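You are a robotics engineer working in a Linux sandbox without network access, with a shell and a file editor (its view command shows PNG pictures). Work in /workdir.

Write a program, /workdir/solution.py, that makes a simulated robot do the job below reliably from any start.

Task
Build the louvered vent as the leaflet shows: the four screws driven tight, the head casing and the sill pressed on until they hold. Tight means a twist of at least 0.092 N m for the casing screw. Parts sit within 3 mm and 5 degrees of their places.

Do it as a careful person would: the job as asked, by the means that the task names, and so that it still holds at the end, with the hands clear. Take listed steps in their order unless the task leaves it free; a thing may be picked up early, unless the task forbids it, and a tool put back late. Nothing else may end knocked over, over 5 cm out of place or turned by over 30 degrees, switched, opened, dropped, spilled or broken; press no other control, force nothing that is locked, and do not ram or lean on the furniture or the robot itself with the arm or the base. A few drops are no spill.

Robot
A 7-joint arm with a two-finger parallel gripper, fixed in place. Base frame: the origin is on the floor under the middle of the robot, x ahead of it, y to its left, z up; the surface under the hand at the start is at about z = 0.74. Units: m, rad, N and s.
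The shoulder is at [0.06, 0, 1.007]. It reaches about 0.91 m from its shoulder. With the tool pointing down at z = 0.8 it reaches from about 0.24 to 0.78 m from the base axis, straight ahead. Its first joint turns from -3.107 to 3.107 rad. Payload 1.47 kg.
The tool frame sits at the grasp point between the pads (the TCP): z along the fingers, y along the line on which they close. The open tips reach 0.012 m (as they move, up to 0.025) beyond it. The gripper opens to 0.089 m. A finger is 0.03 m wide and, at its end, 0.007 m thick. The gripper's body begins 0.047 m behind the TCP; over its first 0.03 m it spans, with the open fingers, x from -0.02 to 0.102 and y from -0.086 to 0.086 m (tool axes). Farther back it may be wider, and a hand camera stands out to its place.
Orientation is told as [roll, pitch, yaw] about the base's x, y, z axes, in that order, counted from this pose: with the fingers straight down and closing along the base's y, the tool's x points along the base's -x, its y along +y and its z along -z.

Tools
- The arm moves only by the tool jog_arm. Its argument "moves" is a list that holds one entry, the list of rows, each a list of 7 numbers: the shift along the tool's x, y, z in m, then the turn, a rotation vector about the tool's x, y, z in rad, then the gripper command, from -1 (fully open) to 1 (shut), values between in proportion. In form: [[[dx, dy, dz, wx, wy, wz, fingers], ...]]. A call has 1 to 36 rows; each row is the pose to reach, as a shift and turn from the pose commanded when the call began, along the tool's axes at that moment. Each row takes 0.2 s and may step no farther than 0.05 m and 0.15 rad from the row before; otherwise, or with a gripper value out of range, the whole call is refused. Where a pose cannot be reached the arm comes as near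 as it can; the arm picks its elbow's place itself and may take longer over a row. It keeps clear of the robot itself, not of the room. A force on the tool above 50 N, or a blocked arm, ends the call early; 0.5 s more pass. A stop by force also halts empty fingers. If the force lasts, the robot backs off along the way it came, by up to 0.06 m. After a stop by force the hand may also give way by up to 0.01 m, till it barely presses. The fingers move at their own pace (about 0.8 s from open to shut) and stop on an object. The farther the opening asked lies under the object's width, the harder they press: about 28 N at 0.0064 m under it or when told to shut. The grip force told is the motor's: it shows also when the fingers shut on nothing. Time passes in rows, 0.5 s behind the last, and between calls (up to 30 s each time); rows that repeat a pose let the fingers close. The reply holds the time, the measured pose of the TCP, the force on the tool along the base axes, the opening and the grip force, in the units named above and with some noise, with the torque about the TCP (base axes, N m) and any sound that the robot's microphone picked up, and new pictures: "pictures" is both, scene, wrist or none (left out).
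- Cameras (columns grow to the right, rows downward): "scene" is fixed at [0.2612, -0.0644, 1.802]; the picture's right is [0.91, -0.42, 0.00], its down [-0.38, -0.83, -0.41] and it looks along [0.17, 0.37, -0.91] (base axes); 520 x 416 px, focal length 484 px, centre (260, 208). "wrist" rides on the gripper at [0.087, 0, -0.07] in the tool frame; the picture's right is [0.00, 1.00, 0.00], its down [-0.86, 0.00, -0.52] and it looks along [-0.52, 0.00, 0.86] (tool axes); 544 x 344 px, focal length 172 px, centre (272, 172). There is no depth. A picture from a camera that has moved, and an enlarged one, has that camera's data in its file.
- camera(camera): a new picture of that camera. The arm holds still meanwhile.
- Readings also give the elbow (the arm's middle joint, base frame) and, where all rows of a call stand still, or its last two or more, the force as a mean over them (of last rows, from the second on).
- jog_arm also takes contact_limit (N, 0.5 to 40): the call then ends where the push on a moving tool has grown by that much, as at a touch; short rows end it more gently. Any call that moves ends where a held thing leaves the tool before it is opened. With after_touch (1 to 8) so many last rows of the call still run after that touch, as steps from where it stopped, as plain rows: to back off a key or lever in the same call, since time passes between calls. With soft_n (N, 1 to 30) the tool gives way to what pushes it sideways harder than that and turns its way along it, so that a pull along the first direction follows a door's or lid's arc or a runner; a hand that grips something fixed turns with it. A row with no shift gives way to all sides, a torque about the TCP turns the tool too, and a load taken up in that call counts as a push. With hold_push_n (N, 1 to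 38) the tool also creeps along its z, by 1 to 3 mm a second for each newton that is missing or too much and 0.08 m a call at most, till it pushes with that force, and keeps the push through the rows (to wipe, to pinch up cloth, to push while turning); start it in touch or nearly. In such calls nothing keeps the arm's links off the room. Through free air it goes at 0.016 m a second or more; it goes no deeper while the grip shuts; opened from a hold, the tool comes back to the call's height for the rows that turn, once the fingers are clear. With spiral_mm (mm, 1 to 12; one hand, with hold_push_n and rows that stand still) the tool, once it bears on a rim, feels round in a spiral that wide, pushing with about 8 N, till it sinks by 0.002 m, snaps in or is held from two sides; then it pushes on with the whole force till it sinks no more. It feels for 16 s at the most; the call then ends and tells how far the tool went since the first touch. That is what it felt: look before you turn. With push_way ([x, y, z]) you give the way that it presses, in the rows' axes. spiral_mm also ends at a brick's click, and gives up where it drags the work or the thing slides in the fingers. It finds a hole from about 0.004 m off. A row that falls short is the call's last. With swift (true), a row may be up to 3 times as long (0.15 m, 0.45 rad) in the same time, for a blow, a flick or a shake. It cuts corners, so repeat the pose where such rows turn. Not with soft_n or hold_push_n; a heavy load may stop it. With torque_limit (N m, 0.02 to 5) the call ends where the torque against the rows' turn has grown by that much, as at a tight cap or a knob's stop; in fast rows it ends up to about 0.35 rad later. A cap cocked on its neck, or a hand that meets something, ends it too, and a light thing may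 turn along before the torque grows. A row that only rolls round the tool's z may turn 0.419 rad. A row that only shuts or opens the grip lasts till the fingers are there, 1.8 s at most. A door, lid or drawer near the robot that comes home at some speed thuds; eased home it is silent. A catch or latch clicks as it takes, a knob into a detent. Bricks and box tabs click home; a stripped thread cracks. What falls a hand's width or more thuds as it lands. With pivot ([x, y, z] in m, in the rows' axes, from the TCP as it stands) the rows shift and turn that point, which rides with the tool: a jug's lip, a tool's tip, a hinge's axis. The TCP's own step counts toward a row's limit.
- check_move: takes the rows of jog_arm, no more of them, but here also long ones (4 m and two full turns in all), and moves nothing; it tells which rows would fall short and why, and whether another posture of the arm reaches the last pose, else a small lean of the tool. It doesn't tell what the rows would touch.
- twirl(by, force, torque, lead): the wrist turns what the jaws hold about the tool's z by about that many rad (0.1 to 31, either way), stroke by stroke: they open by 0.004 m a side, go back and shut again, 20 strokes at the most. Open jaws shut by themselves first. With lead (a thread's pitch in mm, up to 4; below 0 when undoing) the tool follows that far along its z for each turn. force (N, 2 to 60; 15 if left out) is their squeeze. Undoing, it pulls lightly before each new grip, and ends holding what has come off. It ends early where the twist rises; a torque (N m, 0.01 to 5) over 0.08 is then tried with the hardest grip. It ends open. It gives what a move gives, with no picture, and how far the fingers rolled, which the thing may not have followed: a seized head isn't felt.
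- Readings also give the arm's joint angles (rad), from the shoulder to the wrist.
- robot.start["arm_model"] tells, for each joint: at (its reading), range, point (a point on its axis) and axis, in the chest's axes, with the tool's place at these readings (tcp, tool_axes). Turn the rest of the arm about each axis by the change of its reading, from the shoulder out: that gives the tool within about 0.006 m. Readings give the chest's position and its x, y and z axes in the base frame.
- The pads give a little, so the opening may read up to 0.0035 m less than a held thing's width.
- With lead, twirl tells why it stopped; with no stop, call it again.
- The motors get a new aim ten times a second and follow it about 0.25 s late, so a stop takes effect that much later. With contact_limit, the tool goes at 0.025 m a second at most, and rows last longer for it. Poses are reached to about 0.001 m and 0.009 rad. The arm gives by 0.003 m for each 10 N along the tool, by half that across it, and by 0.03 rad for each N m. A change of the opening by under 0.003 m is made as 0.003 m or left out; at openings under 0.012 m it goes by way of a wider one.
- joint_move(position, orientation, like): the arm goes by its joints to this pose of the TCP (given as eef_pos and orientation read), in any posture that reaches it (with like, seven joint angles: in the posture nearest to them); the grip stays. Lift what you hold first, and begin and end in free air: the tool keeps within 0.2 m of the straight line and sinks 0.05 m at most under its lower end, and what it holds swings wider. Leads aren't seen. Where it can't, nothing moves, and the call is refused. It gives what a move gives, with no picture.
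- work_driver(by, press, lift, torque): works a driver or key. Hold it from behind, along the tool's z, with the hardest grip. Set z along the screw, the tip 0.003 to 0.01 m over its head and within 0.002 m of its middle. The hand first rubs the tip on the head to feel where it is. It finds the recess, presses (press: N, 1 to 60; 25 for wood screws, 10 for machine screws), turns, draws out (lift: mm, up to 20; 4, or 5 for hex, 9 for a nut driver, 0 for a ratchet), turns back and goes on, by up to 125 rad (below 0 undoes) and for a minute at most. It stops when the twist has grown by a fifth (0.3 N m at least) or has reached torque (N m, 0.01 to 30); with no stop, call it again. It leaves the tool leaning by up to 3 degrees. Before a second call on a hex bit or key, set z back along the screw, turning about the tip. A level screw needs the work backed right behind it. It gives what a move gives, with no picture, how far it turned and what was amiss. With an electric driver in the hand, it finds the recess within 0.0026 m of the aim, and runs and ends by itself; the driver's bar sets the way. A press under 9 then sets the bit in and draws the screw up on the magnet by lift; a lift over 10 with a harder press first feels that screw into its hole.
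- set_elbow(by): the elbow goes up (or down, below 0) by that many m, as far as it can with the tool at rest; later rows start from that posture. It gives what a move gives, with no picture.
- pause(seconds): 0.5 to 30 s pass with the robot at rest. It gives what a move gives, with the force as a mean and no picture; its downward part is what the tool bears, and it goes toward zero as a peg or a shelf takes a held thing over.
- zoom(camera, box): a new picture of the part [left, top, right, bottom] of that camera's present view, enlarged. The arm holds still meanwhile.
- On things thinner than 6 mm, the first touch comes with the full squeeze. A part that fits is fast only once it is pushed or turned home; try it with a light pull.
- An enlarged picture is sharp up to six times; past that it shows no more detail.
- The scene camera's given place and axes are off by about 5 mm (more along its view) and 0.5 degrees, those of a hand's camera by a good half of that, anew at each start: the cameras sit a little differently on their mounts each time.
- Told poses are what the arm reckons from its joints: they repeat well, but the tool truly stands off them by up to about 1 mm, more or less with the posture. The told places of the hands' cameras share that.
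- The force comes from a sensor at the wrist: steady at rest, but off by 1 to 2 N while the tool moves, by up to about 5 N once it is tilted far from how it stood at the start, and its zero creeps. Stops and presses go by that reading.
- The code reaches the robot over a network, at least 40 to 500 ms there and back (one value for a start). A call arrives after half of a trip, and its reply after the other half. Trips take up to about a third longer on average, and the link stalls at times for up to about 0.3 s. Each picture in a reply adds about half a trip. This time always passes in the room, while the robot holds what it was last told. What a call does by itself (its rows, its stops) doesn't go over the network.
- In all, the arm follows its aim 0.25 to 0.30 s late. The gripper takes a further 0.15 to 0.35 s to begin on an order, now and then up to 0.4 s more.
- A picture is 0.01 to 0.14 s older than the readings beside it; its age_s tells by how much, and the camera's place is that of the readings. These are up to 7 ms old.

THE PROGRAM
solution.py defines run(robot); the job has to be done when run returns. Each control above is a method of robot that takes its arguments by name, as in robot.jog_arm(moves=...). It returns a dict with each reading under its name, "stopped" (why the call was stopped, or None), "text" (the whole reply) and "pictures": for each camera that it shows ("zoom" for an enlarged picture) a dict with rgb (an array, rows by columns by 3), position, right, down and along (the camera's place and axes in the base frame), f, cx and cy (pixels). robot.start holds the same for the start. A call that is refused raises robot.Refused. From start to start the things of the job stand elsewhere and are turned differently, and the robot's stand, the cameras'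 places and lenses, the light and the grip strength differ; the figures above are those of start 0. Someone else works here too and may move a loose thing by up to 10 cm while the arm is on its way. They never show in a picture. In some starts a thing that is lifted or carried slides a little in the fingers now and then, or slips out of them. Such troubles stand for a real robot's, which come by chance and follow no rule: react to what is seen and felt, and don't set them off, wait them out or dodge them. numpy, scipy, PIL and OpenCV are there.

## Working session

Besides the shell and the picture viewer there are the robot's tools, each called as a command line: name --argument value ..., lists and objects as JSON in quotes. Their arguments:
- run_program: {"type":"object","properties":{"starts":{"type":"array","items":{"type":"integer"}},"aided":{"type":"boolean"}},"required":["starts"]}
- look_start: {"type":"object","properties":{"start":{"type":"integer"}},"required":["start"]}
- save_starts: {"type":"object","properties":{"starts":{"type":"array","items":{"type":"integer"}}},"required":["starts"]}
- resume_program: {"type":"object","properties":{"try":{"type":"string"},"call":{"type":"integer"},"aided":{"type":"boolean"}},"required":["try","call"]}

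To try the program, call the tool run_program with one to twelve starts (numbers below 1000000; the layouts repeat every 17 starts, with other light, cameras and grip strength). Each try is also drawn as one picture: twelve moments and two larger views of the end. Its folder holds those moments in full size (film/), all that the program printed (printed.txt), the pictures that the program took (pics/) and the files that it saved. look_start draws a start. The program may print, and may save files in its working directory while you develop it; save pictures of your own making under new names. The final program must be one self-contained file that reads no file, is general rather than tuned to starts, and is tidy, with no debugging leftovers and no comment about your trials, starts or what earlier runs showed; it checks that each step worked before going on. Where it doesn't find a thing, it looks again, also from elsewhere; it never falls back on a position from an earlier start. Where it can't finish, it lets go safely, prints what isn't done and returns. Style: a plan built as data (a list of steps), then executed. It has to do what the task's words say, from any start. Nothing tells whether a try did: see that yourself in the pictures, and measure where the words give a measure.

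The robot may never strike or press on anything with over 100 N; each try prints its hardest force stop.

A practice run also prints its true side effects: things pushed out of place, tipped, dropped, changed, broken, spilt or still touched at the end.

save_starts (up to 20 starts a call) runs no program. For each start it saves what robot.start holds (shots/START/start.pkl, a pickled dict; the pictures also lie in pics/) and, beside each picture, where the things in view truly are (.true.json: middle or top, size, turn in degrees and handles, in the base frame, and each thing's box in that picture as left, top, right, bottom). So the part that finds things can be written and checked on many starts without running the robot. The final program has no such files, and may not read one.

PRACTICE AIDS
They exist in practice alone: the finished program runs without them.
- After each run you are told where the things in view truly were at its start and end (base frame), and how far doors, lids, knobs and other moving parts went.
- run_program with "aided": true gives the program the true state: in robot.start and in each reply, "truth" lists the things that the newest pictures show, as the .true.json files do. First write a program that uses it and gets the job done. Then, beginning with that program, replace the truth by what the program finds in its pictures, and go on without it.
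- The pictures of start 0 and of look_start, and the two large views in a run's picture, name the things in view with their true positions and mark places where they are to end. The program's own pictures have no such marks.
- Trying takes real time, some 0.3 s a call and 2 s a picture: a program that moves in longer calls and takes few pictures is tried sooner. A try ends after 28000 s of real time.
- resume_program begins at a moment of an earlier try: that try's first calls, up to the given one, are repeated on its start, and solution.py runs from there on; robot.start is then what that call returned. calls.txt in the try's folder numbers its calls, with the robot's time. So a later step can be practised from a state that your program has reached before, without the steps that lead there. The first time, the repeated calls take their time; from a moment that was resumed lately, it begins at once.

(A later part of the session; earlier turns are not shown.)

run_program --starts '[87,88,89,90,91,92,93,94,95,96,97,98]'

```text
start 87: the program ran to its end; ended at 1087 s after 634 calls; force stops 0; side effects: none; picture: runs/084_start87/film.png
truly, at the start (base frame, m): louver slat middle [0.197, 0.479, 0.774], turned 45.0 degrees; louver slat middle [0.216, 0.499, 0.774], turned 45.0 degrees; louver slat middle [0.236, 0.519, 0.774], turned 45.0 degrees; louver slat middle [0.256, 0.539, 0.774], turned 45.0 degrees; louver slat middle [0.276, 0.559, 0.774], turned 45.0 degrees; louver slat middle [0.296, 0.578, 0.774], turned 45.0 degrees; louver slat middle [0.315, 0.598, 0.774], turned 45.0 degrees; louver slat middle [0.335, 0.618, 0.774], turned 45.0 degrees; louver slat middle [0.355, 0.638, 0.774], turned 45.0 degrees; side casing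 middle [0.376, 0.235, 0.746], turned -45.0 degrees; side casing middle [0.365, 0.328, 0.746], turned -50.0 degrees; head casing middle [0.704, 0.172, 0.755], turned -45.0 degrees; dark sill middle [0.744, 0.078, 0.753], turned -50.0 degrees; vent frame middle [0.534, 0.392, 0.769], turned -45.0 degrees
truly, at the end (base frame, m): louver slat middle [0.455, 0.473, 0.767], turned -45.0 degrees; louver slat middle [0.613, 0.314, 0.767], turned -45.0 degrees; louver slat middle [0.593, 0.334, 0.767], turned -45.0 degrees; louver slat middle [0.574, 0.353, 0.767], turned -45.0 degrees; louver slat middle [0.554, 0.373, 0.767], turned -45.0 degrees; louver slat middle [0.534, 0.393, 0.767], turned -45.0 degrees; louver slat middle [0.514, 0.413, 0.767], turned -45.0 degrees; louver slat middle [0.494, 0.432, 0.767], turned -45.0 degrees; louver slat middle [0.474, 0.452, 0.767], turned -45.0 degrees; side casing middle [0.587, 0.445, 0.796], turned 135.0 degrees; side casing middle [0.482, 0.341, 0.796], turned 135.0 degrees; head casing middle [0.651, 0.276, 0.805], turned -45.0 degrees; dark sill middle [0.424, 0.503, 0.804], turned -45.0 degrees; vent frame middle [0.534, 0.393, 0.769], turned -45.0 degrees; vent leaflet middle [0.633, 0.612, 0.873], turned -43.0 degrees; electric cross screwdriver middle [0.853, 0.284, 0.899], turned -20.0 degrees
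truly, parts that move: way bar (green end pushed in: it drives in; red: o slides from -5 (shut) to 5 (open) mm: 5 at the start, 5 to 5 on the way, 5 at the end; electric cross screwdriver shaft turns from 0 (shut) to 360 (open) degrees: 0 at the start, -5674.4 to 0 on the way, -5674.4 at the end
[221] far side casing: the side casing is no longer seen where it was
[634] The vent is built.

start 88: the program ran to its end; ended at 1209 s after 591 calls; force stops 0; side effects: none; picture: runs/084_start88/film.png
truly, at the start (base frame, m): louver slat middle [0.197, 0.409, 0.774], turned 45.0 degrees; louver slat middle [0.216, 0.428, 0.774], turned 45.0 degrees; louver slat middle [0.236, 0.448, 0.774], turned 45.0 degrees; louver slat middle [0.256, 0.468, 0.774], turned 45.0 degrees; louver slat middle [0.276, 0.488, 0.774], turned 45.0 degrees; louver slat middle [0.296, 0.508, 0.774], turned 45.0 degrees; louver slat middle [0.315, 0.527, 0.774], turned 45.0 degrees; louver slat middle [0.335, 0.547, 0.774], turned 45.0 degrees; louver slat middle [0.355, 0.567, 0.774], turned 45.0 degrees; side casing middle [0.298, 0.242, 0.746], turned -41.0 degrees; side casing middle [0.408, 0.248, 0.746], turned -44.0 degrees; head casing middle [0.598, 0.069, 0.755], turned -34.0 degrees; dark sill middle [0.7, 0.01, 0.753], turned -43.0 degrees; vent frame middle [0.534, 0.322, 0.769], turned -45.0 degrees
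truly, at the end (base frame, m): louver slat middle [0.455, 0.401, 0.767], turned -45.0 degrees; louver slat middle [0.613, 0.243, 0.767], turned -45.0 degrees; louver slat middle [0.593, 0.263, 0.767], turned -45.0 degrees; louver slat middle [0.574, 0.283, 0.767], turned -45.0 degrees; louver slat middle [0.554, 0.303, 0.767], turned -45.0 degrees; louver slat middle [0.534, 0.322, 0.767], turned -45.0 degrees; louver slat middle [0.514, 0.342, 0.767], turned -45.0 degrees; louver slat middle [0.494, 0.362, 0.767], turned -45.0 degrees; louver slat middle [0.475, 0.382, 0.767], turned -45.0 degrees; side casing middle [0.587, 0.374, 0.796], turned -45.0 degrees; side casing middle [0.482, 0.27, 0.796], turned -45.0 degrees; head casing middle [0.651, 0.205, 0.805], turned -45.0 degrees; dark sill middle [0.424, 0.432, 0.804], turned -45.0 degrees; vent frame middle [0.534, 0.322, 0.769], turned -45.0 degrees; vent leaflet middle [0.654, 0.519, 0.873], turned -50.0 degrees; electric cross screwdriver middle [0.796, 0.174, 0.899], turned -49.0 degrees
truly, parts that move: way bar (green end pushed in: it drives in; red: o slides from -5 (shut) to 5 (open) mm: 5 at the start, 5 to 5 on the way, 5 at the end; electric cross screwdriver shaft turns from 0 (shut) to 360 (open) degrees: -0 at the start, -7460.6 to -0 on the way, -7460.6 at the end
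[286] stand screw 1: the screw slipped out of the fingers
[591] The vent is built.

start 89: the program ran to its end; ended at 1128 s after 659 calls; force stops 0; side effects: none; picture: runs/084_start89/film.png
truly, at the start (base frame, m): louver slat middle [0.126, 0.409, 0.774], turned 45.0 degrees; louver slat middle [0.146, 0.428, 0.774], turned 45.0 degrees; louver slat middle [0.166, 0.448, 0.774], turned 45.0 degrees; louver slat middle [0.185, 0.468, 0.774], turned 45.0 degrees; louver slat middle [0.205, 0.488, 0.774], turned 45.0 degrees; louver slat middle [0.225, 0.508, 0.774], turned 45.0 degrees; louver slat middle [0.245, 0.527, 0.774], turned 45.0 degrees; louver slat middle [0.265, 0.547, 0.774], turned 45.0 degrees; louver slat middle [0.284, 0.567, 0.774], turned 45.0 degrees; side casing middle [0.31, 0.173, 0.746], turned -39.0 degrees; side casing middle [0.379, 0.218, 0.746], turned -45.0 degrees; head casing middle [0.54, 0.049, 0.755], turned 116.0 degrees; dark sill middle [0.633, -0.005, 0.753], turned -37.0 degrees; vent frame middle [0.463, 0.322, 0.769], turned -45.0 degrees; electric cross screwdriver middle [0.676, 0.179, 0.899], turned -44.0 degrees; way bar (green end pushed in: it drives in; red: o middle [0.673, 0.176, 0.848], slid to 0.005 (shut -0.005, open 0.005)
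truly, at the end (base frame, m): louver slat middle [0.384, 0.401, 0.767], turned 135.0 degrees; louver slat middle [0.543, 0.243, 0.767], turned -45.0 degrees; louver slat middle [0.523, 0.263, 0.767], turned -45.0 degrees; louver slat middle [0.503, 0.283, 0.767], turned -45.0 degrees; louver slat middle [0.483, 0.302, 0.767], turned -45.0 degrees; louver slat middle [0.463, 0.322, 0.767], turned -45.0 degrees; louver slat middle [0.444, 0.342, 0.767], turned -45.0 degrees; louver slat middle [0.424, 0.362, 0.767], turned -45.0 degrees; louver slat middle [0.405, 0.382, 0.767], turned -45.0 degrees; side casing middle [0.516, 0.374, 0.796], turned 135.0 degrees; side casing middle [0.412, 0.27, 0.796], turned 135.0 degrees; head casing middle [0.58, 0.205, 0.805], turned -45.0 degrees; dark sill middle [0.353, 0.432, 0.804], turned -45.0 degrees; vent frame middle [0.464, 0.322, 0.769], turned -45.0 degrees; electric cross screwdriver middle [0.674, 0.179, 0.899], turned -43.0 degrees; way bar (green end pushed in: it drives in; red: o middle [0.671, 0.176, 0.848], slid to 0.005 (shut -0.005, open 0.005)
truly, parts that move: way bar (green end pushed in: it drives in; red: o slides from -5 (shut) to 5 (open) mm: 5 at the start, 5 to 5 on the way, 5 at the end; electric cross screwdriver shaft turns from 0 (shut) to 360 (open) degrees: 0 at the start, -7606.2 to 0 on the way, -7606.2 at the end
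[317] stand screw 1: the fingers missed the screw
[659] The vent is built.

start 90: the program ran to its end; ended at 1218 s after 695 calls; force stops 0; side effects: none; picture: runs/084_start90/film.png
truly, at the start (base frame, m): louver slat middle [0.161, 0.444, 0.774], turned 45.0 degrees; louver slat middle [0.181, 0.464, 0.774], turned 45.0 degrees; louver slat middle [0.201, 0.484, 0.774], turned 45.0 degrees; louver slat middle [0.221, 0.503, 0.774], turned 45.0 degrees; louver slat middle [0.241, 0.523, 0.774], turned 45.0 degrees; louver slat middle [0.26, 0.543, 0.774], turned 45.0 degrees; louver slat middle [0.28, 0.563, 0.774], turned 45.0 degrees; louver slat middle [0.3, 0.583, 0.774], turned 45.0 degrees; louver slat middle [0.32, 0.602, 0.774], turned 45.0 degrees; side casing middle [0.328, 0.215, 0.746], turned -47.0 degrees; side casing middle [0.345, 0.295, 0.746], turned -48.0 degrees; head casing middle [0.591, 0.105, 0.755], turned -45.0 degrees; dark sill middle [0.695, 0.054, 0.753], turned -45.0 degrees; casing screw middle [0.683, -0.151, 0.743], turned 60.0 degrees; casing screw middle [0.697, -0.082, 0.743], turned 103.0 degrees; casing screw middle [0.616, 0.051, 0.743], turned 103.0 degrees
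truly, at the end (base frame, m): louver slat middle [0.42, 0.438, 0.767], turned -45.0 degrees; louver slat middle [0.578, 0.279, 0.767], turned -45.0 degrees; louver slat middle [0.558, 0.299, 0.767], turned -45.0 degrees; louver slat middle [0.538, 0.318, 0.767], turned -45.0 degrees; louver slat middle [0.518, 0.338, 0.767], turned -45.0 degrees; louver slat middle [0.498, 0.358, 0.767], turned -45.0 degrees; louver slat middle [0.478, 0.378, 0.767], turned -45.0 degrees; louver slat middle [0.459, 0.398, 0.767], turned -45.0 degrees; louver slat middle [0.439, 0.417, 0.767], turned -45.0 degrees; side casing middle [0.446, 0.305, 0.796], turned 135.0 degrees; side casing middle [0.551, 0.411, 0.796], turned 135.0 degrees; head casing middle [0.615, 0.241, 0.805], turned -45.0 degrees; dark sill middle [0.388, 0.468, 0.804], turned -45.0 degrees; vent frame middle [0.499, 0.358, 0.769], turned -45.0 degrees; vent leaflet middle [0.619, 0.549, 0.873], turned -41.0 degrees; electric cross screwdriver middle [0.782, 0.245, 0.899], turned -46.0 degrees
[249] near side casing: the side casing slipped out of the fingers
[434] stand screw 4: no screw was found
[462] stand screw 4: no screw was found
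[695] The vent is built.

start 91: the program ran to its end; ended at 1212 s after 673 calls; force stops 0; side effects: none; picture: runs/084_start91/film.png
truly, at the start (base frame, m): louver slat middle [0.091, 0.515, 0.774], turned 45.0 degrees; louver slat middle [0.11, 0.535, 0.774], turned 45.0 degrees; louver slat middle [0.13, 0.554, 0.774], turned 45.0 degrees; louver slat middle [0.15, 0.574, 0.774], turned 45.0 degrees; louver slat middle [0.17, 0.594, 0.774], turned 45.0 degrees; louver slat middle [0.19, 0.614, 0.774], turned 45.0 degrees; louver slat middle [0.209, 0.634, 0.774], turned 45.0 degrees; louver slat middle [0.229, 0.653, 0.774], turned 45.0 degrees; louver slat middle [0.249, 0.673, 0.774], turned 45.0 degrees; side casing middle [0.197, 0.334, 0.746], turned -47.0 degrees; side casing middle [0.365, 0.277, 0.746], turned -50.0 degrees; head casing middle [0.54, 0.151, 0.755], turned -43.0 degrees; dark sill middle [0.56, 0.09, 0.753], turned -46.0 degrees; electric cross screwdriver middle [0.707, 0.299, 0.899], turned -24.0 degrees; way bar (green end pushed in: it drives in; red: o middle [0.705, 0.295, 0.848], slid to 0.005 (shut -0.005, open 0.005); vent frame middle [0.428, 0.428, 0.769], turned -45.0 degrees
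truly, at the end (base frame, m): louver slat middle [0.349, 0.507, 0.767], turned -45.0 degrees; louver slat middle [0.507, 0.349, 0.767], turned -45.0 degrees; louver slat middle [0.488, 0.369, 0.767], turned -45.0 degrees; louver slat middle [0.468, 0.389, 0.767], turned -45.0 degrees; louver slat middle [0.448, 0.408, 0.767], turned -45.0 degrees; louver slat middle [0.428, 0.428, 0.767], turned -45.0 degrees; louver slat middle [0.408, 0.448, 0.767], turned -45.0 degrees; louver slat middle [0.389, 0.468, 0.767], turned -45.0 degrees; louver slat middle [0.369, 0.488, 0.767], turned -45.0 degrees; side casing middle [0.48, 0.48, 0.796], turned 135.0 degrees; side casing middle [0.376, 0.376, 0.796], turned 135.0 degrees; head casing middle [0.545, 0.311, 0.805], turned -45.0 degrees; dark sill middle [0.318, 0.538, 0.804], turned -45.0 degrees; vent frame middle [0.428, 0.428, 0.769], turned -45.0 degrees; electric cross screwdriver middle [0.705, 0.3, 0.899], turned -23.0 degrees; vent leaflet middle [0.576, 0.615, 0.873], turned -35.0 degrees
truly, parts that move: way bar (green end pushed in: it drives in; red: o slides from -5 (shut) to 5 (open) mm: 5 at the start, 5 to 5 on the way, 5 at the end; electric cross screwdriver shaft turns from 0 (shut) to 360 (open) degrees: -0 at the start, -16835.3 to -0 on the way, -16835.3 at the end
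[483] drive screw 2: the bit sticks in the screw
[505] drive screw 2: the screw is not tight
[673] The vent is built.

start 92: the program ran to its end; ended at 1103 s after 593 calls; force stops 0; side effects: none; picture: runs/084_start92/film.png
truly, at the start (base frame, m): louver slat middle [0.126, 0.409, 0.774], turned 45.0 degrees; louver slat middle [0.146, 0.428, 0.774], turned 45.0 degrees; louver slat middle [0.166, 0.448, 0.774], turned 45.0 degrees; louver slat middle [0.185, 0.468, 0.774], turned 45.0 degrees; louver slat middle [0.205, 0.488, 0.774], turned 45.0 degrees; louver slat middle [0.225, 0.508, 0.774], turned 45.0 degrees; louver slat middle [0.245, 0.527, 0.774], turned 45.0 degrees; louver slat middle [0.265, 0.547, 0.774], turned 45.0 degrees; louver slat middle [0.284, 0.567, 0.774], turned 45.0 degrees; side casing middle [0.306, 0.164, 0.746], turned -45.0 degrees; side casing middle [0.34, 0.254, 0.746], turned -48.0 degrees; head casing middle [0.555, 0.053, 0.755], turned -45.0 degrees; dark sill middle [0.654, 0.06, 0.753], turned -47.0 degrees; vent frame middle [0.463, 0.322, 0.769], turned -45.0 degrees; electric cross screwdriver middle [0.773, 0.228, 0.899], turned -35.0 degrees
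truly, at the end (base frame, m): louver slat middle [0.384, 0.402, 0.767], turned 135.0 degrees; louver slat middle [0.542, 0.242, 0.767], turned -45.0 degrees; louver slat middle [0.522, 0.262, 0.767], turned -45.0 degrees; louver slat middle [0.503, 0.283, 0.767], turned -45.0 degrees; louver slat middle [0.483, 0.302, 0.767], turned -45.0 degrees; louver slat middle [0.463, 0.322, 0.767], turned -45.0 degrees; louver slat middle [0.444, 0.342, 0.767], turned -45.0 degrees; louver slat middle [0.424, 0.362, 0.767], turned -45.0 degrees; louver slat middle [0.404, 0.382, 0.767], turned -45.0 degrees; side casing middle [0.411, 0.27, 0.796], turned -45.0 degrees; side casing middle [0.515, 0.374, 0.796], turned 135.0 degrees; head casing middle [0.58, 0.205, 0.805], turned -45.0 degrees; dark sill middle [0.353, 0.433, 0.804], turned -45.0 degrees; vent frame middle [0.463, 0.322, 0.769], turned -45.0 degrees; electric cross screwdriver middle [0.77, 0.228, 0.899], turned -35.0 degrees; way bar (green end pushed in: it drives in; red: o middle [0.769, 0.224, 0.848], slid to 0.005 (shut -0.005, open 0.005)
truly, parts that move: way bar (green end pushed in: it drives in; red: o slides from -5 (shut) to 5 (open) mm: 5 at the start, 5 to 5 on the way, 5 at the end; electric cross screwdriver shaft turns from 0 (shut) to 360 (open) degrees: 0.2 at the start, -7460.6 to 0.2 on the way, -7460.6 at the end
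[593] The vent is built.

start 93: the program ran to its end; ended at 1211 s after 601 calls; force stops 0; side effects: none; picture: runs/084_start93/film.png
truly, at the start (base frame, m): louver slat middle [0.428, 0.45, 0.774], turned 0.0 degrees; louver slat middle [0.456, 0.45, 0.774], turned 0.0 degrees; louver slat middle [0.484, 0.45, 0.774], turned 0.0 degrees; louver slat middle [0.512, 0.45, 0.774], turned 0.0 degrees; louver slat middle [0.54, 0.45, 0.774], turned 0.0 degrees; louver slat middle [0.568, 0.45, 0.774], turned 0.0 degrees; louver slat middle [0.596, 0.45, 0.774], turned 0.0 degrees; louver slat middle [0.624, 0.45, 0.774], turned 0.0 degrees; louver slat middle [0.652, 0.45, 0.774], turned 0.0 degrees; side casing middle [0.366, 0.27, 0.746], turned 92.0 degrees; side casing middle [0.45, 0.17, 0.746], turned -99.0 degrees; head casing middle [0.515, -0.089, 0.755], turned -100.0 degrees; dark sill middle [0.381, -0.256, 0.753], turned 11.0 degrees; casing screw middle [0.461, -0.223, 0.743], turned 162.0 degrees; casing screw middle [0.411, -0.003, 0.743], turned 147.0 degrees; electric cross screwdriver middle [0.762, -0.164, 0.899], turned -117.0 degrees
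truly, at the end (base frame, m): louver slat middle [0.606, 0.262, 0.767], turned -90.0 degrees; louver slat middle [0.606, 0.038, 0.767], turned -90.0 degrees; louver slat middle [0.606, 0.066, 0.767], turned -90.0 degrees; louver slat middle [0.606, 0.094, 0.767], turned -90.0 degrees; louver slat middle [0.605, 0.122, 0.767], turned -90.0 degrees; louver slat middle [0.605, 0.15, 0.767], turned -90.0 degrees; louver slat middle [0.606, 0.178, 0.767], turned -90.0 degrees; louver slat middle [0.606, 0.206, 0.767], turned -90.0 degrees; louver slat middle [0.606, 0.234, 0.767], turned -90.0 degrees; side casing middle [0.531, 0.15, 0.796], turned -90.0 degrees; side casing middle [0.679, 0.15, 0.796], turned 90.0 degrees; head casing middle [0.606, -0.016, 0.805], turned -90.0 degrees; dark sill middle [0.606, 0.306, 0.804], turned 90.0 degrees; vent frame middle [0.606, 0.15, 0.769], turned -90.0 degrees; electric cross screwdriver middle [0.761, -0.167, 0.899], turned -123.0 degrees; vent leaflet middle [0.885, 0.19, 0.873], turned -83.0 degrees
truly, parts that move: way bar (green end pushed in: it drives in; red: o slides from -5 (shut) to 5 (open) mm: 5 at the start, 5 to 5 on the way, 5 at the end; electric cross screwdriver shaft turns from 0 (shut) to 360 (open) degrees: -3713.4 at the start, -7433.1 to -3713.4 on the way, -7433.1 at the end
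[261] near side casing: the side casing slipped out of the fingers
[601] The vent is built.

start 94: the program ran to its end; ended at 1395 s after 653 calls; force stops 0; side effects: none; picture: runs/084_start94/film.png
truly, at the start (base frame, m): louver slat middle [0.378, 0.15, 0.774], turned 0.0 degrees; louver slat middle [0.406, 0.15, 0.774], turned 0.0 degrees; louver slat middle [0.434, 0.15, 0.774], turned 0.0 degrees; louver slat middle [0.462, 0.15, 0.774], turned 0.0 degrees; louver slat middle [0.49, 0.15, 0.774], turned 0.0 degrees; louver slat middle [0.518, 0.15, 0.774], turned 0.0 degrees; louver slat middle [0.546, 0.15, 0.774], turned 0.0 degrees; louver slat middle [0.574, 0.15, 0.774], turned 0.0 degrees; louver slat middle [0.602, 0.15, 0.774], turned 0.0 degrees; side casing middle [0.346, -0.115, 0.746], turned -91.0 degrees; side casing middle [0.409, -0.129, 0.746], turned -87.0 degrees; head casing middle [0.43, -0.404, 0.755], turned -90.0 degrees; dark sill middle [0.402, -0.501, 0.753], turned 92.0 degrees; casing screw middle [0.348, -0.312, 0.743], turned -171.0 degrees; casing screw middle [0.396, -0.338, 0.743], turned -70.0 degrees; electric cross screwdriver middle [0.618, -0.418, 0.899], turned -88.0 degrees
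truly, at the end (base frame, m): louver slat middle [0.555, -0.038, 0.767], turned 90.0 degrees; louver slat middle [0.556, -0.262, 0.767], turned 90.0 degrees; louver slat middle [0.556, -0.234, 0.767], turned -90.0 degrees; louver slat middle [0.556, -0.206, 0.767], turned -90.0 degrees; louver slat middle [0.555, -0.178, 0.767], turned -90.0 degrees; louver slat middle [0.556, -0.15, 0.767], turned -90.0 degrees; louver slat middle [0.556, -0.122, 0.767], turned -90.0 degrees; louver slat middle [0.556, -0.094, 0.767], turned -90.0 degrees; louver slat middle [0.556, -0.066, 0.767], turned -90.0 degrees; side casing middle [0.482, -0.15, 0.796], turned -90.0 degrees; side casing middle [0.629, -0.15, 0.796], turned 90.0 degrees; head casing middle [0.556, -0.315, 0.805], turned -90.0 degrees; dark sill middle [0.556, 0.006, 0.804], turned 90.0 degrees; vent frame middle [0.556, -0.15, 0.769], turned -90.0 degrees; electric cross screwdriver middle [0.616, -0.42, 0.899], turned -87.0 degrees; vent leaflet middle [0.76, -0.1, 0.873], turned -92.0 degrees
truly, parts that move: way bar (green end pushed in: it drives in; red: o slides from -5 (shut) to 5 (open) mm: 5 at the start, 5 to 5 on the way, 5 at the end; electric cross screwdriver shaft turns from 0 (shut) to 360 (open) degrees: -0 at the start, -7510.7 to -0 on the way, -7510.7 at the end
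[376] stand screw 3: the screw is no longer seen where it was
[442] stand screw 4: the screw slipped out of the fingers
[653] The vent is built.

start 95: the program ran to its end; ended at 1155 s after 595 calls; force stops 0; side effects: none; picture: runs/084_start95/film.png
truly, at the start (base frame, m): louver slat middle [0.126, 0.479, 0.774], turned 45.0 degrees; louver slat middle [0.146, 0.499, 0.774], turned 45.0 degrees; louver slat middle [0.166, 0.519, 0.774], turned 45.0 degrees; louver slat middle [0.185, 0.539, 0.774], turned 45.0 degrees; louver slat middle [0.205, 0.559, 0.774], turned 45.0 degrees; louver slat middle [0.225, 0.578, 0.774], turned 45.0 degrees; louver slat middle [0.245, 0.598, 0.774], turned 45.0 degrees; louver slat middle [0.265, 0.618, 0.774], turned 45.0 degrees; louver slat middle [0.284, 0.638, 0.774], turned 45.0 degrees; side casing middle [0.333, 0.217, 0.746], turned -48.0 degrees; side casing middle [0.36, 0.293, 0.746], turned -39.0 degrees; head casing middle [0.551, 0.13, 0.755], turned -66.0 degrees; dark sill middle [0.629, 0.05, 0.753], turned -49.0 degrees
truly, at the end (base frame, m): louver slat middle [0.385, 0.473, 0.767], turned -45.0 degrees; louver slat middle [0.543, 0.314, 0.767], turned -45.0 degrees; louver slat middle [0.523, 0.334, 0.767], turned -45.0 degrees; louver slat middle [0.503, 0.353, 0.767], turned -45.0 degrees; louver slat middle [0.483, 0.373, 0.767], turned -45.0 degrees; louver slat middle [0.463, 0.393, 0.767], turned -45.0 degrees; louver slat middle [0.444, 0.413, 0.767], turned -45.0 degrees; louver slat middle [0.424, 0.433, 0.767], turned -45.0 degrees; louver slat middle [0.404, 0.453, 0.767], turned -45.0 degrees; side casing middle [0.411, 0.341, 0.796], turned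 -45.0 degrees; side casing middle [0.516, 0.445, 0.796], turned 135.0 degrees; head casing middle [0.58, 0.276, 0.805], turned -45.0 degrees; dark sill middle [0.353, 0.503, 0.804], turned 135.0 degrees; vent frame middle [0.464, 0.393, 0.769], turned -45.0 degrees; electric cross screwdriver middle [0.758, 0.248, 0.899], turned -55.0 degrees; way bar (green end pushed in: it drives in; red: o middle [0.753, 0.246, 0.848], slid to 0.005 (shut -0.005, open 0.005)
truly, parts that move: way bar (green end pushed in: it drives in; red: o slides from -5 (shut) to 5 (open) mm: 5 at the start, 5 to 5 on the way, 5 at the end; electric cross screwdriver shaft turns from 0 (shut) to 360 (open) degrees: -0.4 at the start, -7691.8 to -0.4 on the way, -7691.8 at the end
[595] The vent is built.

start 96: the program ran to its end; ended at 974 s after 568 calls; force stops 0; side effects: none; picture: runs/084_start96/film.png
truly, at the start (base frame, m): louver slat middle [0.161, 0.373, 0.774], turned 45.0 degrees; louver slat middle [0.181, 0.393, 0.774], turned 45.0 degrees; louver slat middle [0.201, 0.413, 0.774], turned 45.0 degrees; louver slat middle [0.221, 0.433, 0.774], turned 45.0 degrees; louver slat middle [0.241, 0.452, 0.774], turned 45.0 degrees; louver slat middle [0.26, 0.472, 0.774], turned 45.0 degrees; louver slat middle [0.28, 0.492, 0.774], turned 45.0 degrees; louver slat middle [0.3, 0.512, 0.774], turned 45.0 degrees; louver slat middle [0.32, 0.532, 0.774], turned 45.0 degrees; side casing middle [0.321, 0.152, 0.746], turned -50.0 degrees; side casing middle [0.369, 0.213, 0.746], turned -45.0 degrees; head casing middle [0.598, 0.023, 0.755], turned -43.0 degrees; dark sill middle [0.669, -0.022, 0.753], turned -31.0 degrees; casing screw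 middle [0.719, -0.115, 0.743], turned -155.0 degrees
truly, at the end (base frame, m): louver slat middle [0.419, 0.366, 0.767], turned 135.0 degrees; louver slat middle [0.578, 0.208, 0.767], turned 135.0 degrees; louver slat middle [0.558, 0.227, 0.767], turned -45.0 degrees; louver slat middle [0.538, 0.247, 0.767], turned -45.0 degrees; louver slat middle [0.518, 0.267, 0.767], turned -45.0 degrees; louver slat middle [0.498, 0.287, 0.767], turned -45.0 degrees; louver slat middle [0.478, 0.306, 0.767], turned -45.0 degrees; louver slat middle [0.459, 0.326, 0.767], turned -45.0 degrees; louver slat middle [0.439, 0.346, 0.767], turned -45.0 degrees; side casing middle [0.446, 0.234, 0.796], turned -45.0 degrees; side casing middle [0.55, 0.339, 0.796], turned 135.0 degrees; head casing middle [0.615, 0.17, 0.805], turned -45.0 degrees; dark sill middle [0.388, 0.397, 0.804], turned -45.0 degrees; vent frame middle [0.498, 0.286, 0.769], turned -45.0 degrees; vent leaflet middle [0.69, 0.464, 0.873], turned -49.0 degrees; electric cross screwdriver middle [0.8, 0.134, 0.899], turned -30.0 degrees
truly, parts that move: way bar (green end pushed in: it drives in; red: o slides from -5 (shut) to 5 (open) mm: 5 at the start, 5 to 5 on the way, 5 at the end
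[568] The vent is built.

start 97: the program ran to its end; ended at 1218 s after 598 calls; force stops 0; side effects: none; picture: runs/084_start97/film.png
truly, at the start (base frame, m): louver slat middle [0.161, 0.373, 0.774], turned 45.0 degrees; louver slat middle [0.181, 0.393, 0.774], turned 45.0 degrees; louver slat middle [0.201, 0.413, 0.774], turned 45.0 degrees; louver slat middle [0.221, 0.433, 0.774], turned 45.0 degrees; louver slat middle [0.24, 0.453, 0.774], turned 45.0 degrees; louver slat middle [0.26, 0.472, 0.774], turned 45.0 degrees; louver slat middle [0.28, 0.492, 0.774], turned 45.0 degrees; louver slat middle [0.3, 0.512, 0.774], turned 45.0 degrees; louver slat middle [0.32, 0.532, 0.774], turned 45.0 degrees; side casing middle [0.302, 0.157, 0.746], turned -45.0 degrees; side casing middle [0.438, 0.147, 0.746], turned -42.0 degrees; head casing middle [0.587, -0.011, 0.755], turned -49.0 degrees; dark sill middle [0.643, -0.035, 0.753], turned -45.0 degrees; casing screw middle [0.613, 0.114, 0.743], turned 97.0 degrees; casing screw middle [0.726, -0.18, 0.743], turned -11.0 degrees; casing screw middle [0.626, -0.132, 0.743], turned -117.0 degrees
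truly, at the end (base frame, m): louver slat middle [0.42, 0.367, 0.767], turned 135.0 degrees; louver slat middle [0.578, 0.208, 0.767], turned -45.0 degrees; louver slat middle [0.558, 0.227, 0.767], turned -45.0 degrees; louver slat middle [0.538, 0.247, 0.767], turned -45.0 degrees; louver slat middle [0.519, 0.267, 0.767], turned -45.0 degrees; louver slat middle [0.499, 0.287, 0.767], turned -45.0 degrees; louver slat middle [0.479, 0.307, 0.767], turned -45.0 degrees; louver slat middle [0.46, 0.327, 0.767], turned -45.0 degrees; louver slat middle [0.44, 0.347, 0.767], turned -45.0 degrees; side casing middle [0.447, 0.235, 0.796], turned -45.0 degrees; side casing middle [0.552, 0.339, 0.796], turned -45.0 degrees; head casing middle [0.616, 0.17, 0.805], turned -45.0 degrees; dark sill middle [0.389, 0.397, 0.804], turned -45.0 degrees; vent frame middle [0.499, 0.287, 0.769], turned -45.0 degrees; electric cross screwdriver middle [0.7, 0.143, 0.899], turned -37.0 degrees; way bar (green end pushed in: it drives in; red: o middle [0.697, 0.14, 0.848], slid to 0.005 (shut -0.005, open 0.005)
truly, parts that move: way bar (green end pushed in: it drives in; red: o slides from -5 (shut) to 5 (open) mm: 5 at the start, 5 to 5 on the way, 5 at the end
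[598] The vent is built.

start 98: the program ran to its end; ended at 1014 s after 606 calls; force stops 0; side effects: none; picture: runs/084_start98/film.png
truly, at the start (base frame, m): louver slat middle [0.055, 0.479, 0.774], turned 45.0 degrees; louver slat middle [0.075, 0.499, 0.774], turned 45.0 degrees; louver slat middle [0.095, 0.519, 0.774], turned 45.0 degrees; louver slat middle [0.115, 0.539, 0.774], turned 45.0 degrees; louver slat middle [0.134, 0.559, 0.774], turned 45.0 degrees; louver slat middle [0.154, 0.578, 0.774], turned 45.0 degrees; louver slat middle [0.174, 0.598, 0.774], turned 45.0 degrees; louver slat middle [0.194, 0.618, 0.774], turned 45.0 degrees; louver slat middle [0.214, 0.638, 0.774], turned 45.0 degrees; side casing middle [0.254, 0.204, 0.746], turned -48.0 degrees; side casing middle [0.3, 0.302, 0.746], turned -46.0 degrees; head casing middle [0.48, 0.165, 0.755], turned -45.0 degrees; dark sill middle [0.551, 0.045, 0.753], turned -39.0 degrees; vent frame middle [0.393, 0.392, 0.769], turned -45.0 degrees
truly, at the end (base frame, m): louver slat middle [0.314, 0.473, 0.767], turned -45.0 degrees; louver slat middle [0.472, 0.314, 0.767], turned -45.0 degrees; louver slat middle [0.452, 0.334, 0.767], turned -45.0 degrees; louver slat middle [0.432, 0.353, 0.767], turned -45.0 degrees; louver slat middle [0.412, 0.373, 0.767], turned -45.0 degrees; louver slat middle [0.393, 0.393, 0.767], turned -45.0 degrees; louver slat middle [0.373, 0.412, 0.767], turned -45.0 degrees; louver slat middle [0.354, 0.433, 0.767], turned -45.0 degrees; louver slat middle [0.334, 0.453, 0.767], turned -45.0 degrees; side casing middle [0.445, 0.445, 0.796], turned 135.0 degrees; side casing middle [0.341, 0.34, 0.796], turned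 135.0 degrees; head casing middle [0.51, 0.276, 0.805], turned -45.0 degrees; dark sill middle [0.283, 0.503, 0.804], turned -45.0 degrees; vent frame middle [0.393, 0.393, 0.769], turned -45.0 degrees; electric cross screwdriver middle [0.629, 0.277, 0.899], turned -55.0 degrees; way bar (green end pushed in: it drives in; red: o middle [0.625, 0.274, 0.848], slid to 0.005 (shut -0.005, open 0.005)
truly, parts that move: way bar (green end pushed in: it drives in; red: o slides from -5 (shut) to 5 (open) mm: 5 at the start, 5 to 5 on the way, 5 at the end; electric cross screwdriver shaft turns from 0 (shut) to 360 (open) degrees: 0.6 at the start, -7633.5 to 0.6 on the way, -7633.5 at the end
[246] near side casing: the fingers missed the side casing
[257] near side casing: the fingers missed the side casing
[268] near side casing: the fingers missed the side casing
[279] near side casing: the fingers missed the side casing
[606] The vent is built.
```

```bash
cd /workdir/runs; for d in 084_start*; do echo $d click $(grep -c "heard: click" $d/log.txt) snap $(grep -c "snap" $d/log.txt) crack $(grep -c crack $d/log.txt) thud $(grep -c thud $d/log.txt); done; sed -n '/== near side casing/,/== check the near/p' 084_start98/log.txt | cut -c1-220 | head -120
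```

```text
084_start87 click 4 snap 2 crack 0 thud 0
084_start88 click 4 snap 2 crack 0 thud 0
084_start89 click 4 snap 2 crack 0 thud 0
084_start90 click 4 snap 2 crack 0 thud 0
084_start91 click 5 snap 2 crack 0 thud 0
084_start92 click 4 snap 2 crack 0 thud 0
084_start93 click 4 snap 2 crack 0 thud 0
084_start94 click 4 snap 2 crack 0 thud 0
084_start95 click 4 snap 2 crack 0 thud 0
084_start96 click 4 snap 2 crack 0 thud 0
084_start97 click 4 snap 2 crack 0 thud 0
084_start98 click 4 snap 2 crack 0 thud 0
[236] == near side casing t 429.1
[238]    search cream [('0.73', 0, -131), ('0.63', -34, -131), ('0.61', 34, -131)]
[239]    fit side casing share 0.83 at [  -0.8 -131.1    0. ] d [0.8 0.5 0. ] [ 0.   0.  -1.5]
[239]    fit side casing share 0.83 at [  -0.8 -131.1    0. ] d [-0.8 -0.5  0. ] [ 0.   0.  -1.5]
[243]    fit side casing share 1.00 at [  -0.9 -130.1    0. ] d [ 0.1 -1.   0. ] [ 0.  0. -0.]
[245]     jog_arm {'contact_limit': 4} stop: stopped in row 1: touch [] F [-0.2, -0.1, 0.5] M [0.01, -0.04, 0.0] gap 0.04 z 0.7723
[245]    feel short 7.5 tcp [  14.4 -130.1   32.5] q [ 0.9  0.1 -0.1  2.6  0.   0.5  1.7]
[246] PRINT near side casing: the fingers missed the side casing
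[249]    search cream [('0.72', -1, -131), ('0.61', 33, -131), ('0.61', -37, -129)]
[250]    fit side casing share 0.85 at [  -0.7 -130.9    0. ] d [-0.1 -0.2  0. ] [ 0.   0.  -1.5]
[250]    fit side casing share 0.85 at [  -0.7 -130.9    0. ] d [0.1 0.2 0. ] [ 0.   0.  -1.5]
[254]    fit side casing share 0.96 at [  -0.7 -130.3    0. ] d [-0.   0.5  0. ] [0.  0.  0.1]
[256]     jog_arm {'contact_limit': 4} stop: stopped in row 1: touch [] F [-0.2, -0.2, 0.6] M [0.0, 0.02, 0.0] gap 0.04 z 0.772
[256]    feel short 4.2 tcp [  17.9 -130.3   32.2] q [ 0.8  0.2  0.1  2.5 -0.6  0.6  2.2]
[257] PRINT near side casing: the fingers missed the side casing
[260]    search cream [('0.71', -1, -131), ('0.60', 33, -131), ('0.59', -35, -131)]
[261]    fit side casing share 0.86 at [  -0.5 -130.8    0. ] d [-0.2 -0.1  0. ] [ 0.   0.  -1.5]
[261]    fit side casing share 0.86 at [  -0.5 -130.8    0. ] d [0.2 0.1 0. ] [ 0.   0.  -1.5]
[265]    fit side casing share 0.99 at [  -0.7 -130.4    0. ] d [ 0.2 -0.5  0. ] [0. 0. 0.]
[267]     jog_arm {'contact_limit': 4} stop: stopped in row 1: touch [] F [0.1, 0.0, 0.5] M [0.03, -0.03, 0.0] gap 0.04 z 0.7724
[267]    feel short 3.6 tcp [  39.6 -131.1   32.6] q [ 0.8  0.1  0.   2.6 -0.   0.5  1.6]
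[268] PRINT near side casing: the fingers missed the side casing
[271]    search cream [('0.73', -1, -131), ('0.62', -34, -131), ('0.61', 33, -131)]
[272]    fit side casing share 0.85 at [  -0.8 -131.     0. ] d [0.3 0.2 0. ] [ 0.   0.  -1.5]
[272]    fit side casing share 0.85 at [  -0.8 -131.     0. ] d [-0.3 -0.2  0. ] [ 0.   0.  -1.5]
[276]    fit side casing share 0.95 at [  -0.7 -130.2    0. ] d [0.  0.8 0. ] [0. 0. 0.]
[278]     jog_arm {'contact_limit': 4} stop: stopped in row 1: touch [] F [0.0, 0.4, 0.8] M [0.01, 0.0, 0.01] gap 0.04 z 0.7722
[278]    feel short 4.4 tcp [  32.7 -131.1   32.4] q [ 0.7  0.2  0.2  2.5 -0.6  0.6  2.2]
[279] PRINT near side casing: the fingers missed the side casing
[282]    search cream [('0.73', -1, -131), ('0.62', 33, -131), ('0.62', -35, -131)]
[283]    fit side casing share 0.83 at [  -0.7 -131.     0. ] d [-0.1 -0.1  0. ] [ 0.   0.  -1.5]
[283]    fit side casing share 0.83 at [  -0.7 -131.     0. ] d [0.1 0.1 0. ] [ 0.   0.  -1.5]
[287]    fit side casing share 1.00 at [  -0.6 -130.1    0. ] d [-0.1 -0.8  0. ] [0. 0. 0.]
[289]    feel short -0.7 tcp [  59.3 -131.7   28.3] q [ 0.7  0.1  0.   2.6 -0.   0.4  1.6]
[290]    shut side casing True 32.0 tool z [   0.   -0. -100.]
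[295]     jog_arm {'contact_limit': 4} stop: stopped in row 12: touch [] F [-0.7, -0.1, 0.7] M [0.02, -0.04, -0.01] gap 0.032 z 0.8252
[295]    feel short 9.1 tcp [-60.4 -73.8  85.4] q [ 1.   0.2  0.1  2.3 -0.   0.7 -1.3]
[300] == check the near side casing t 525.3
```

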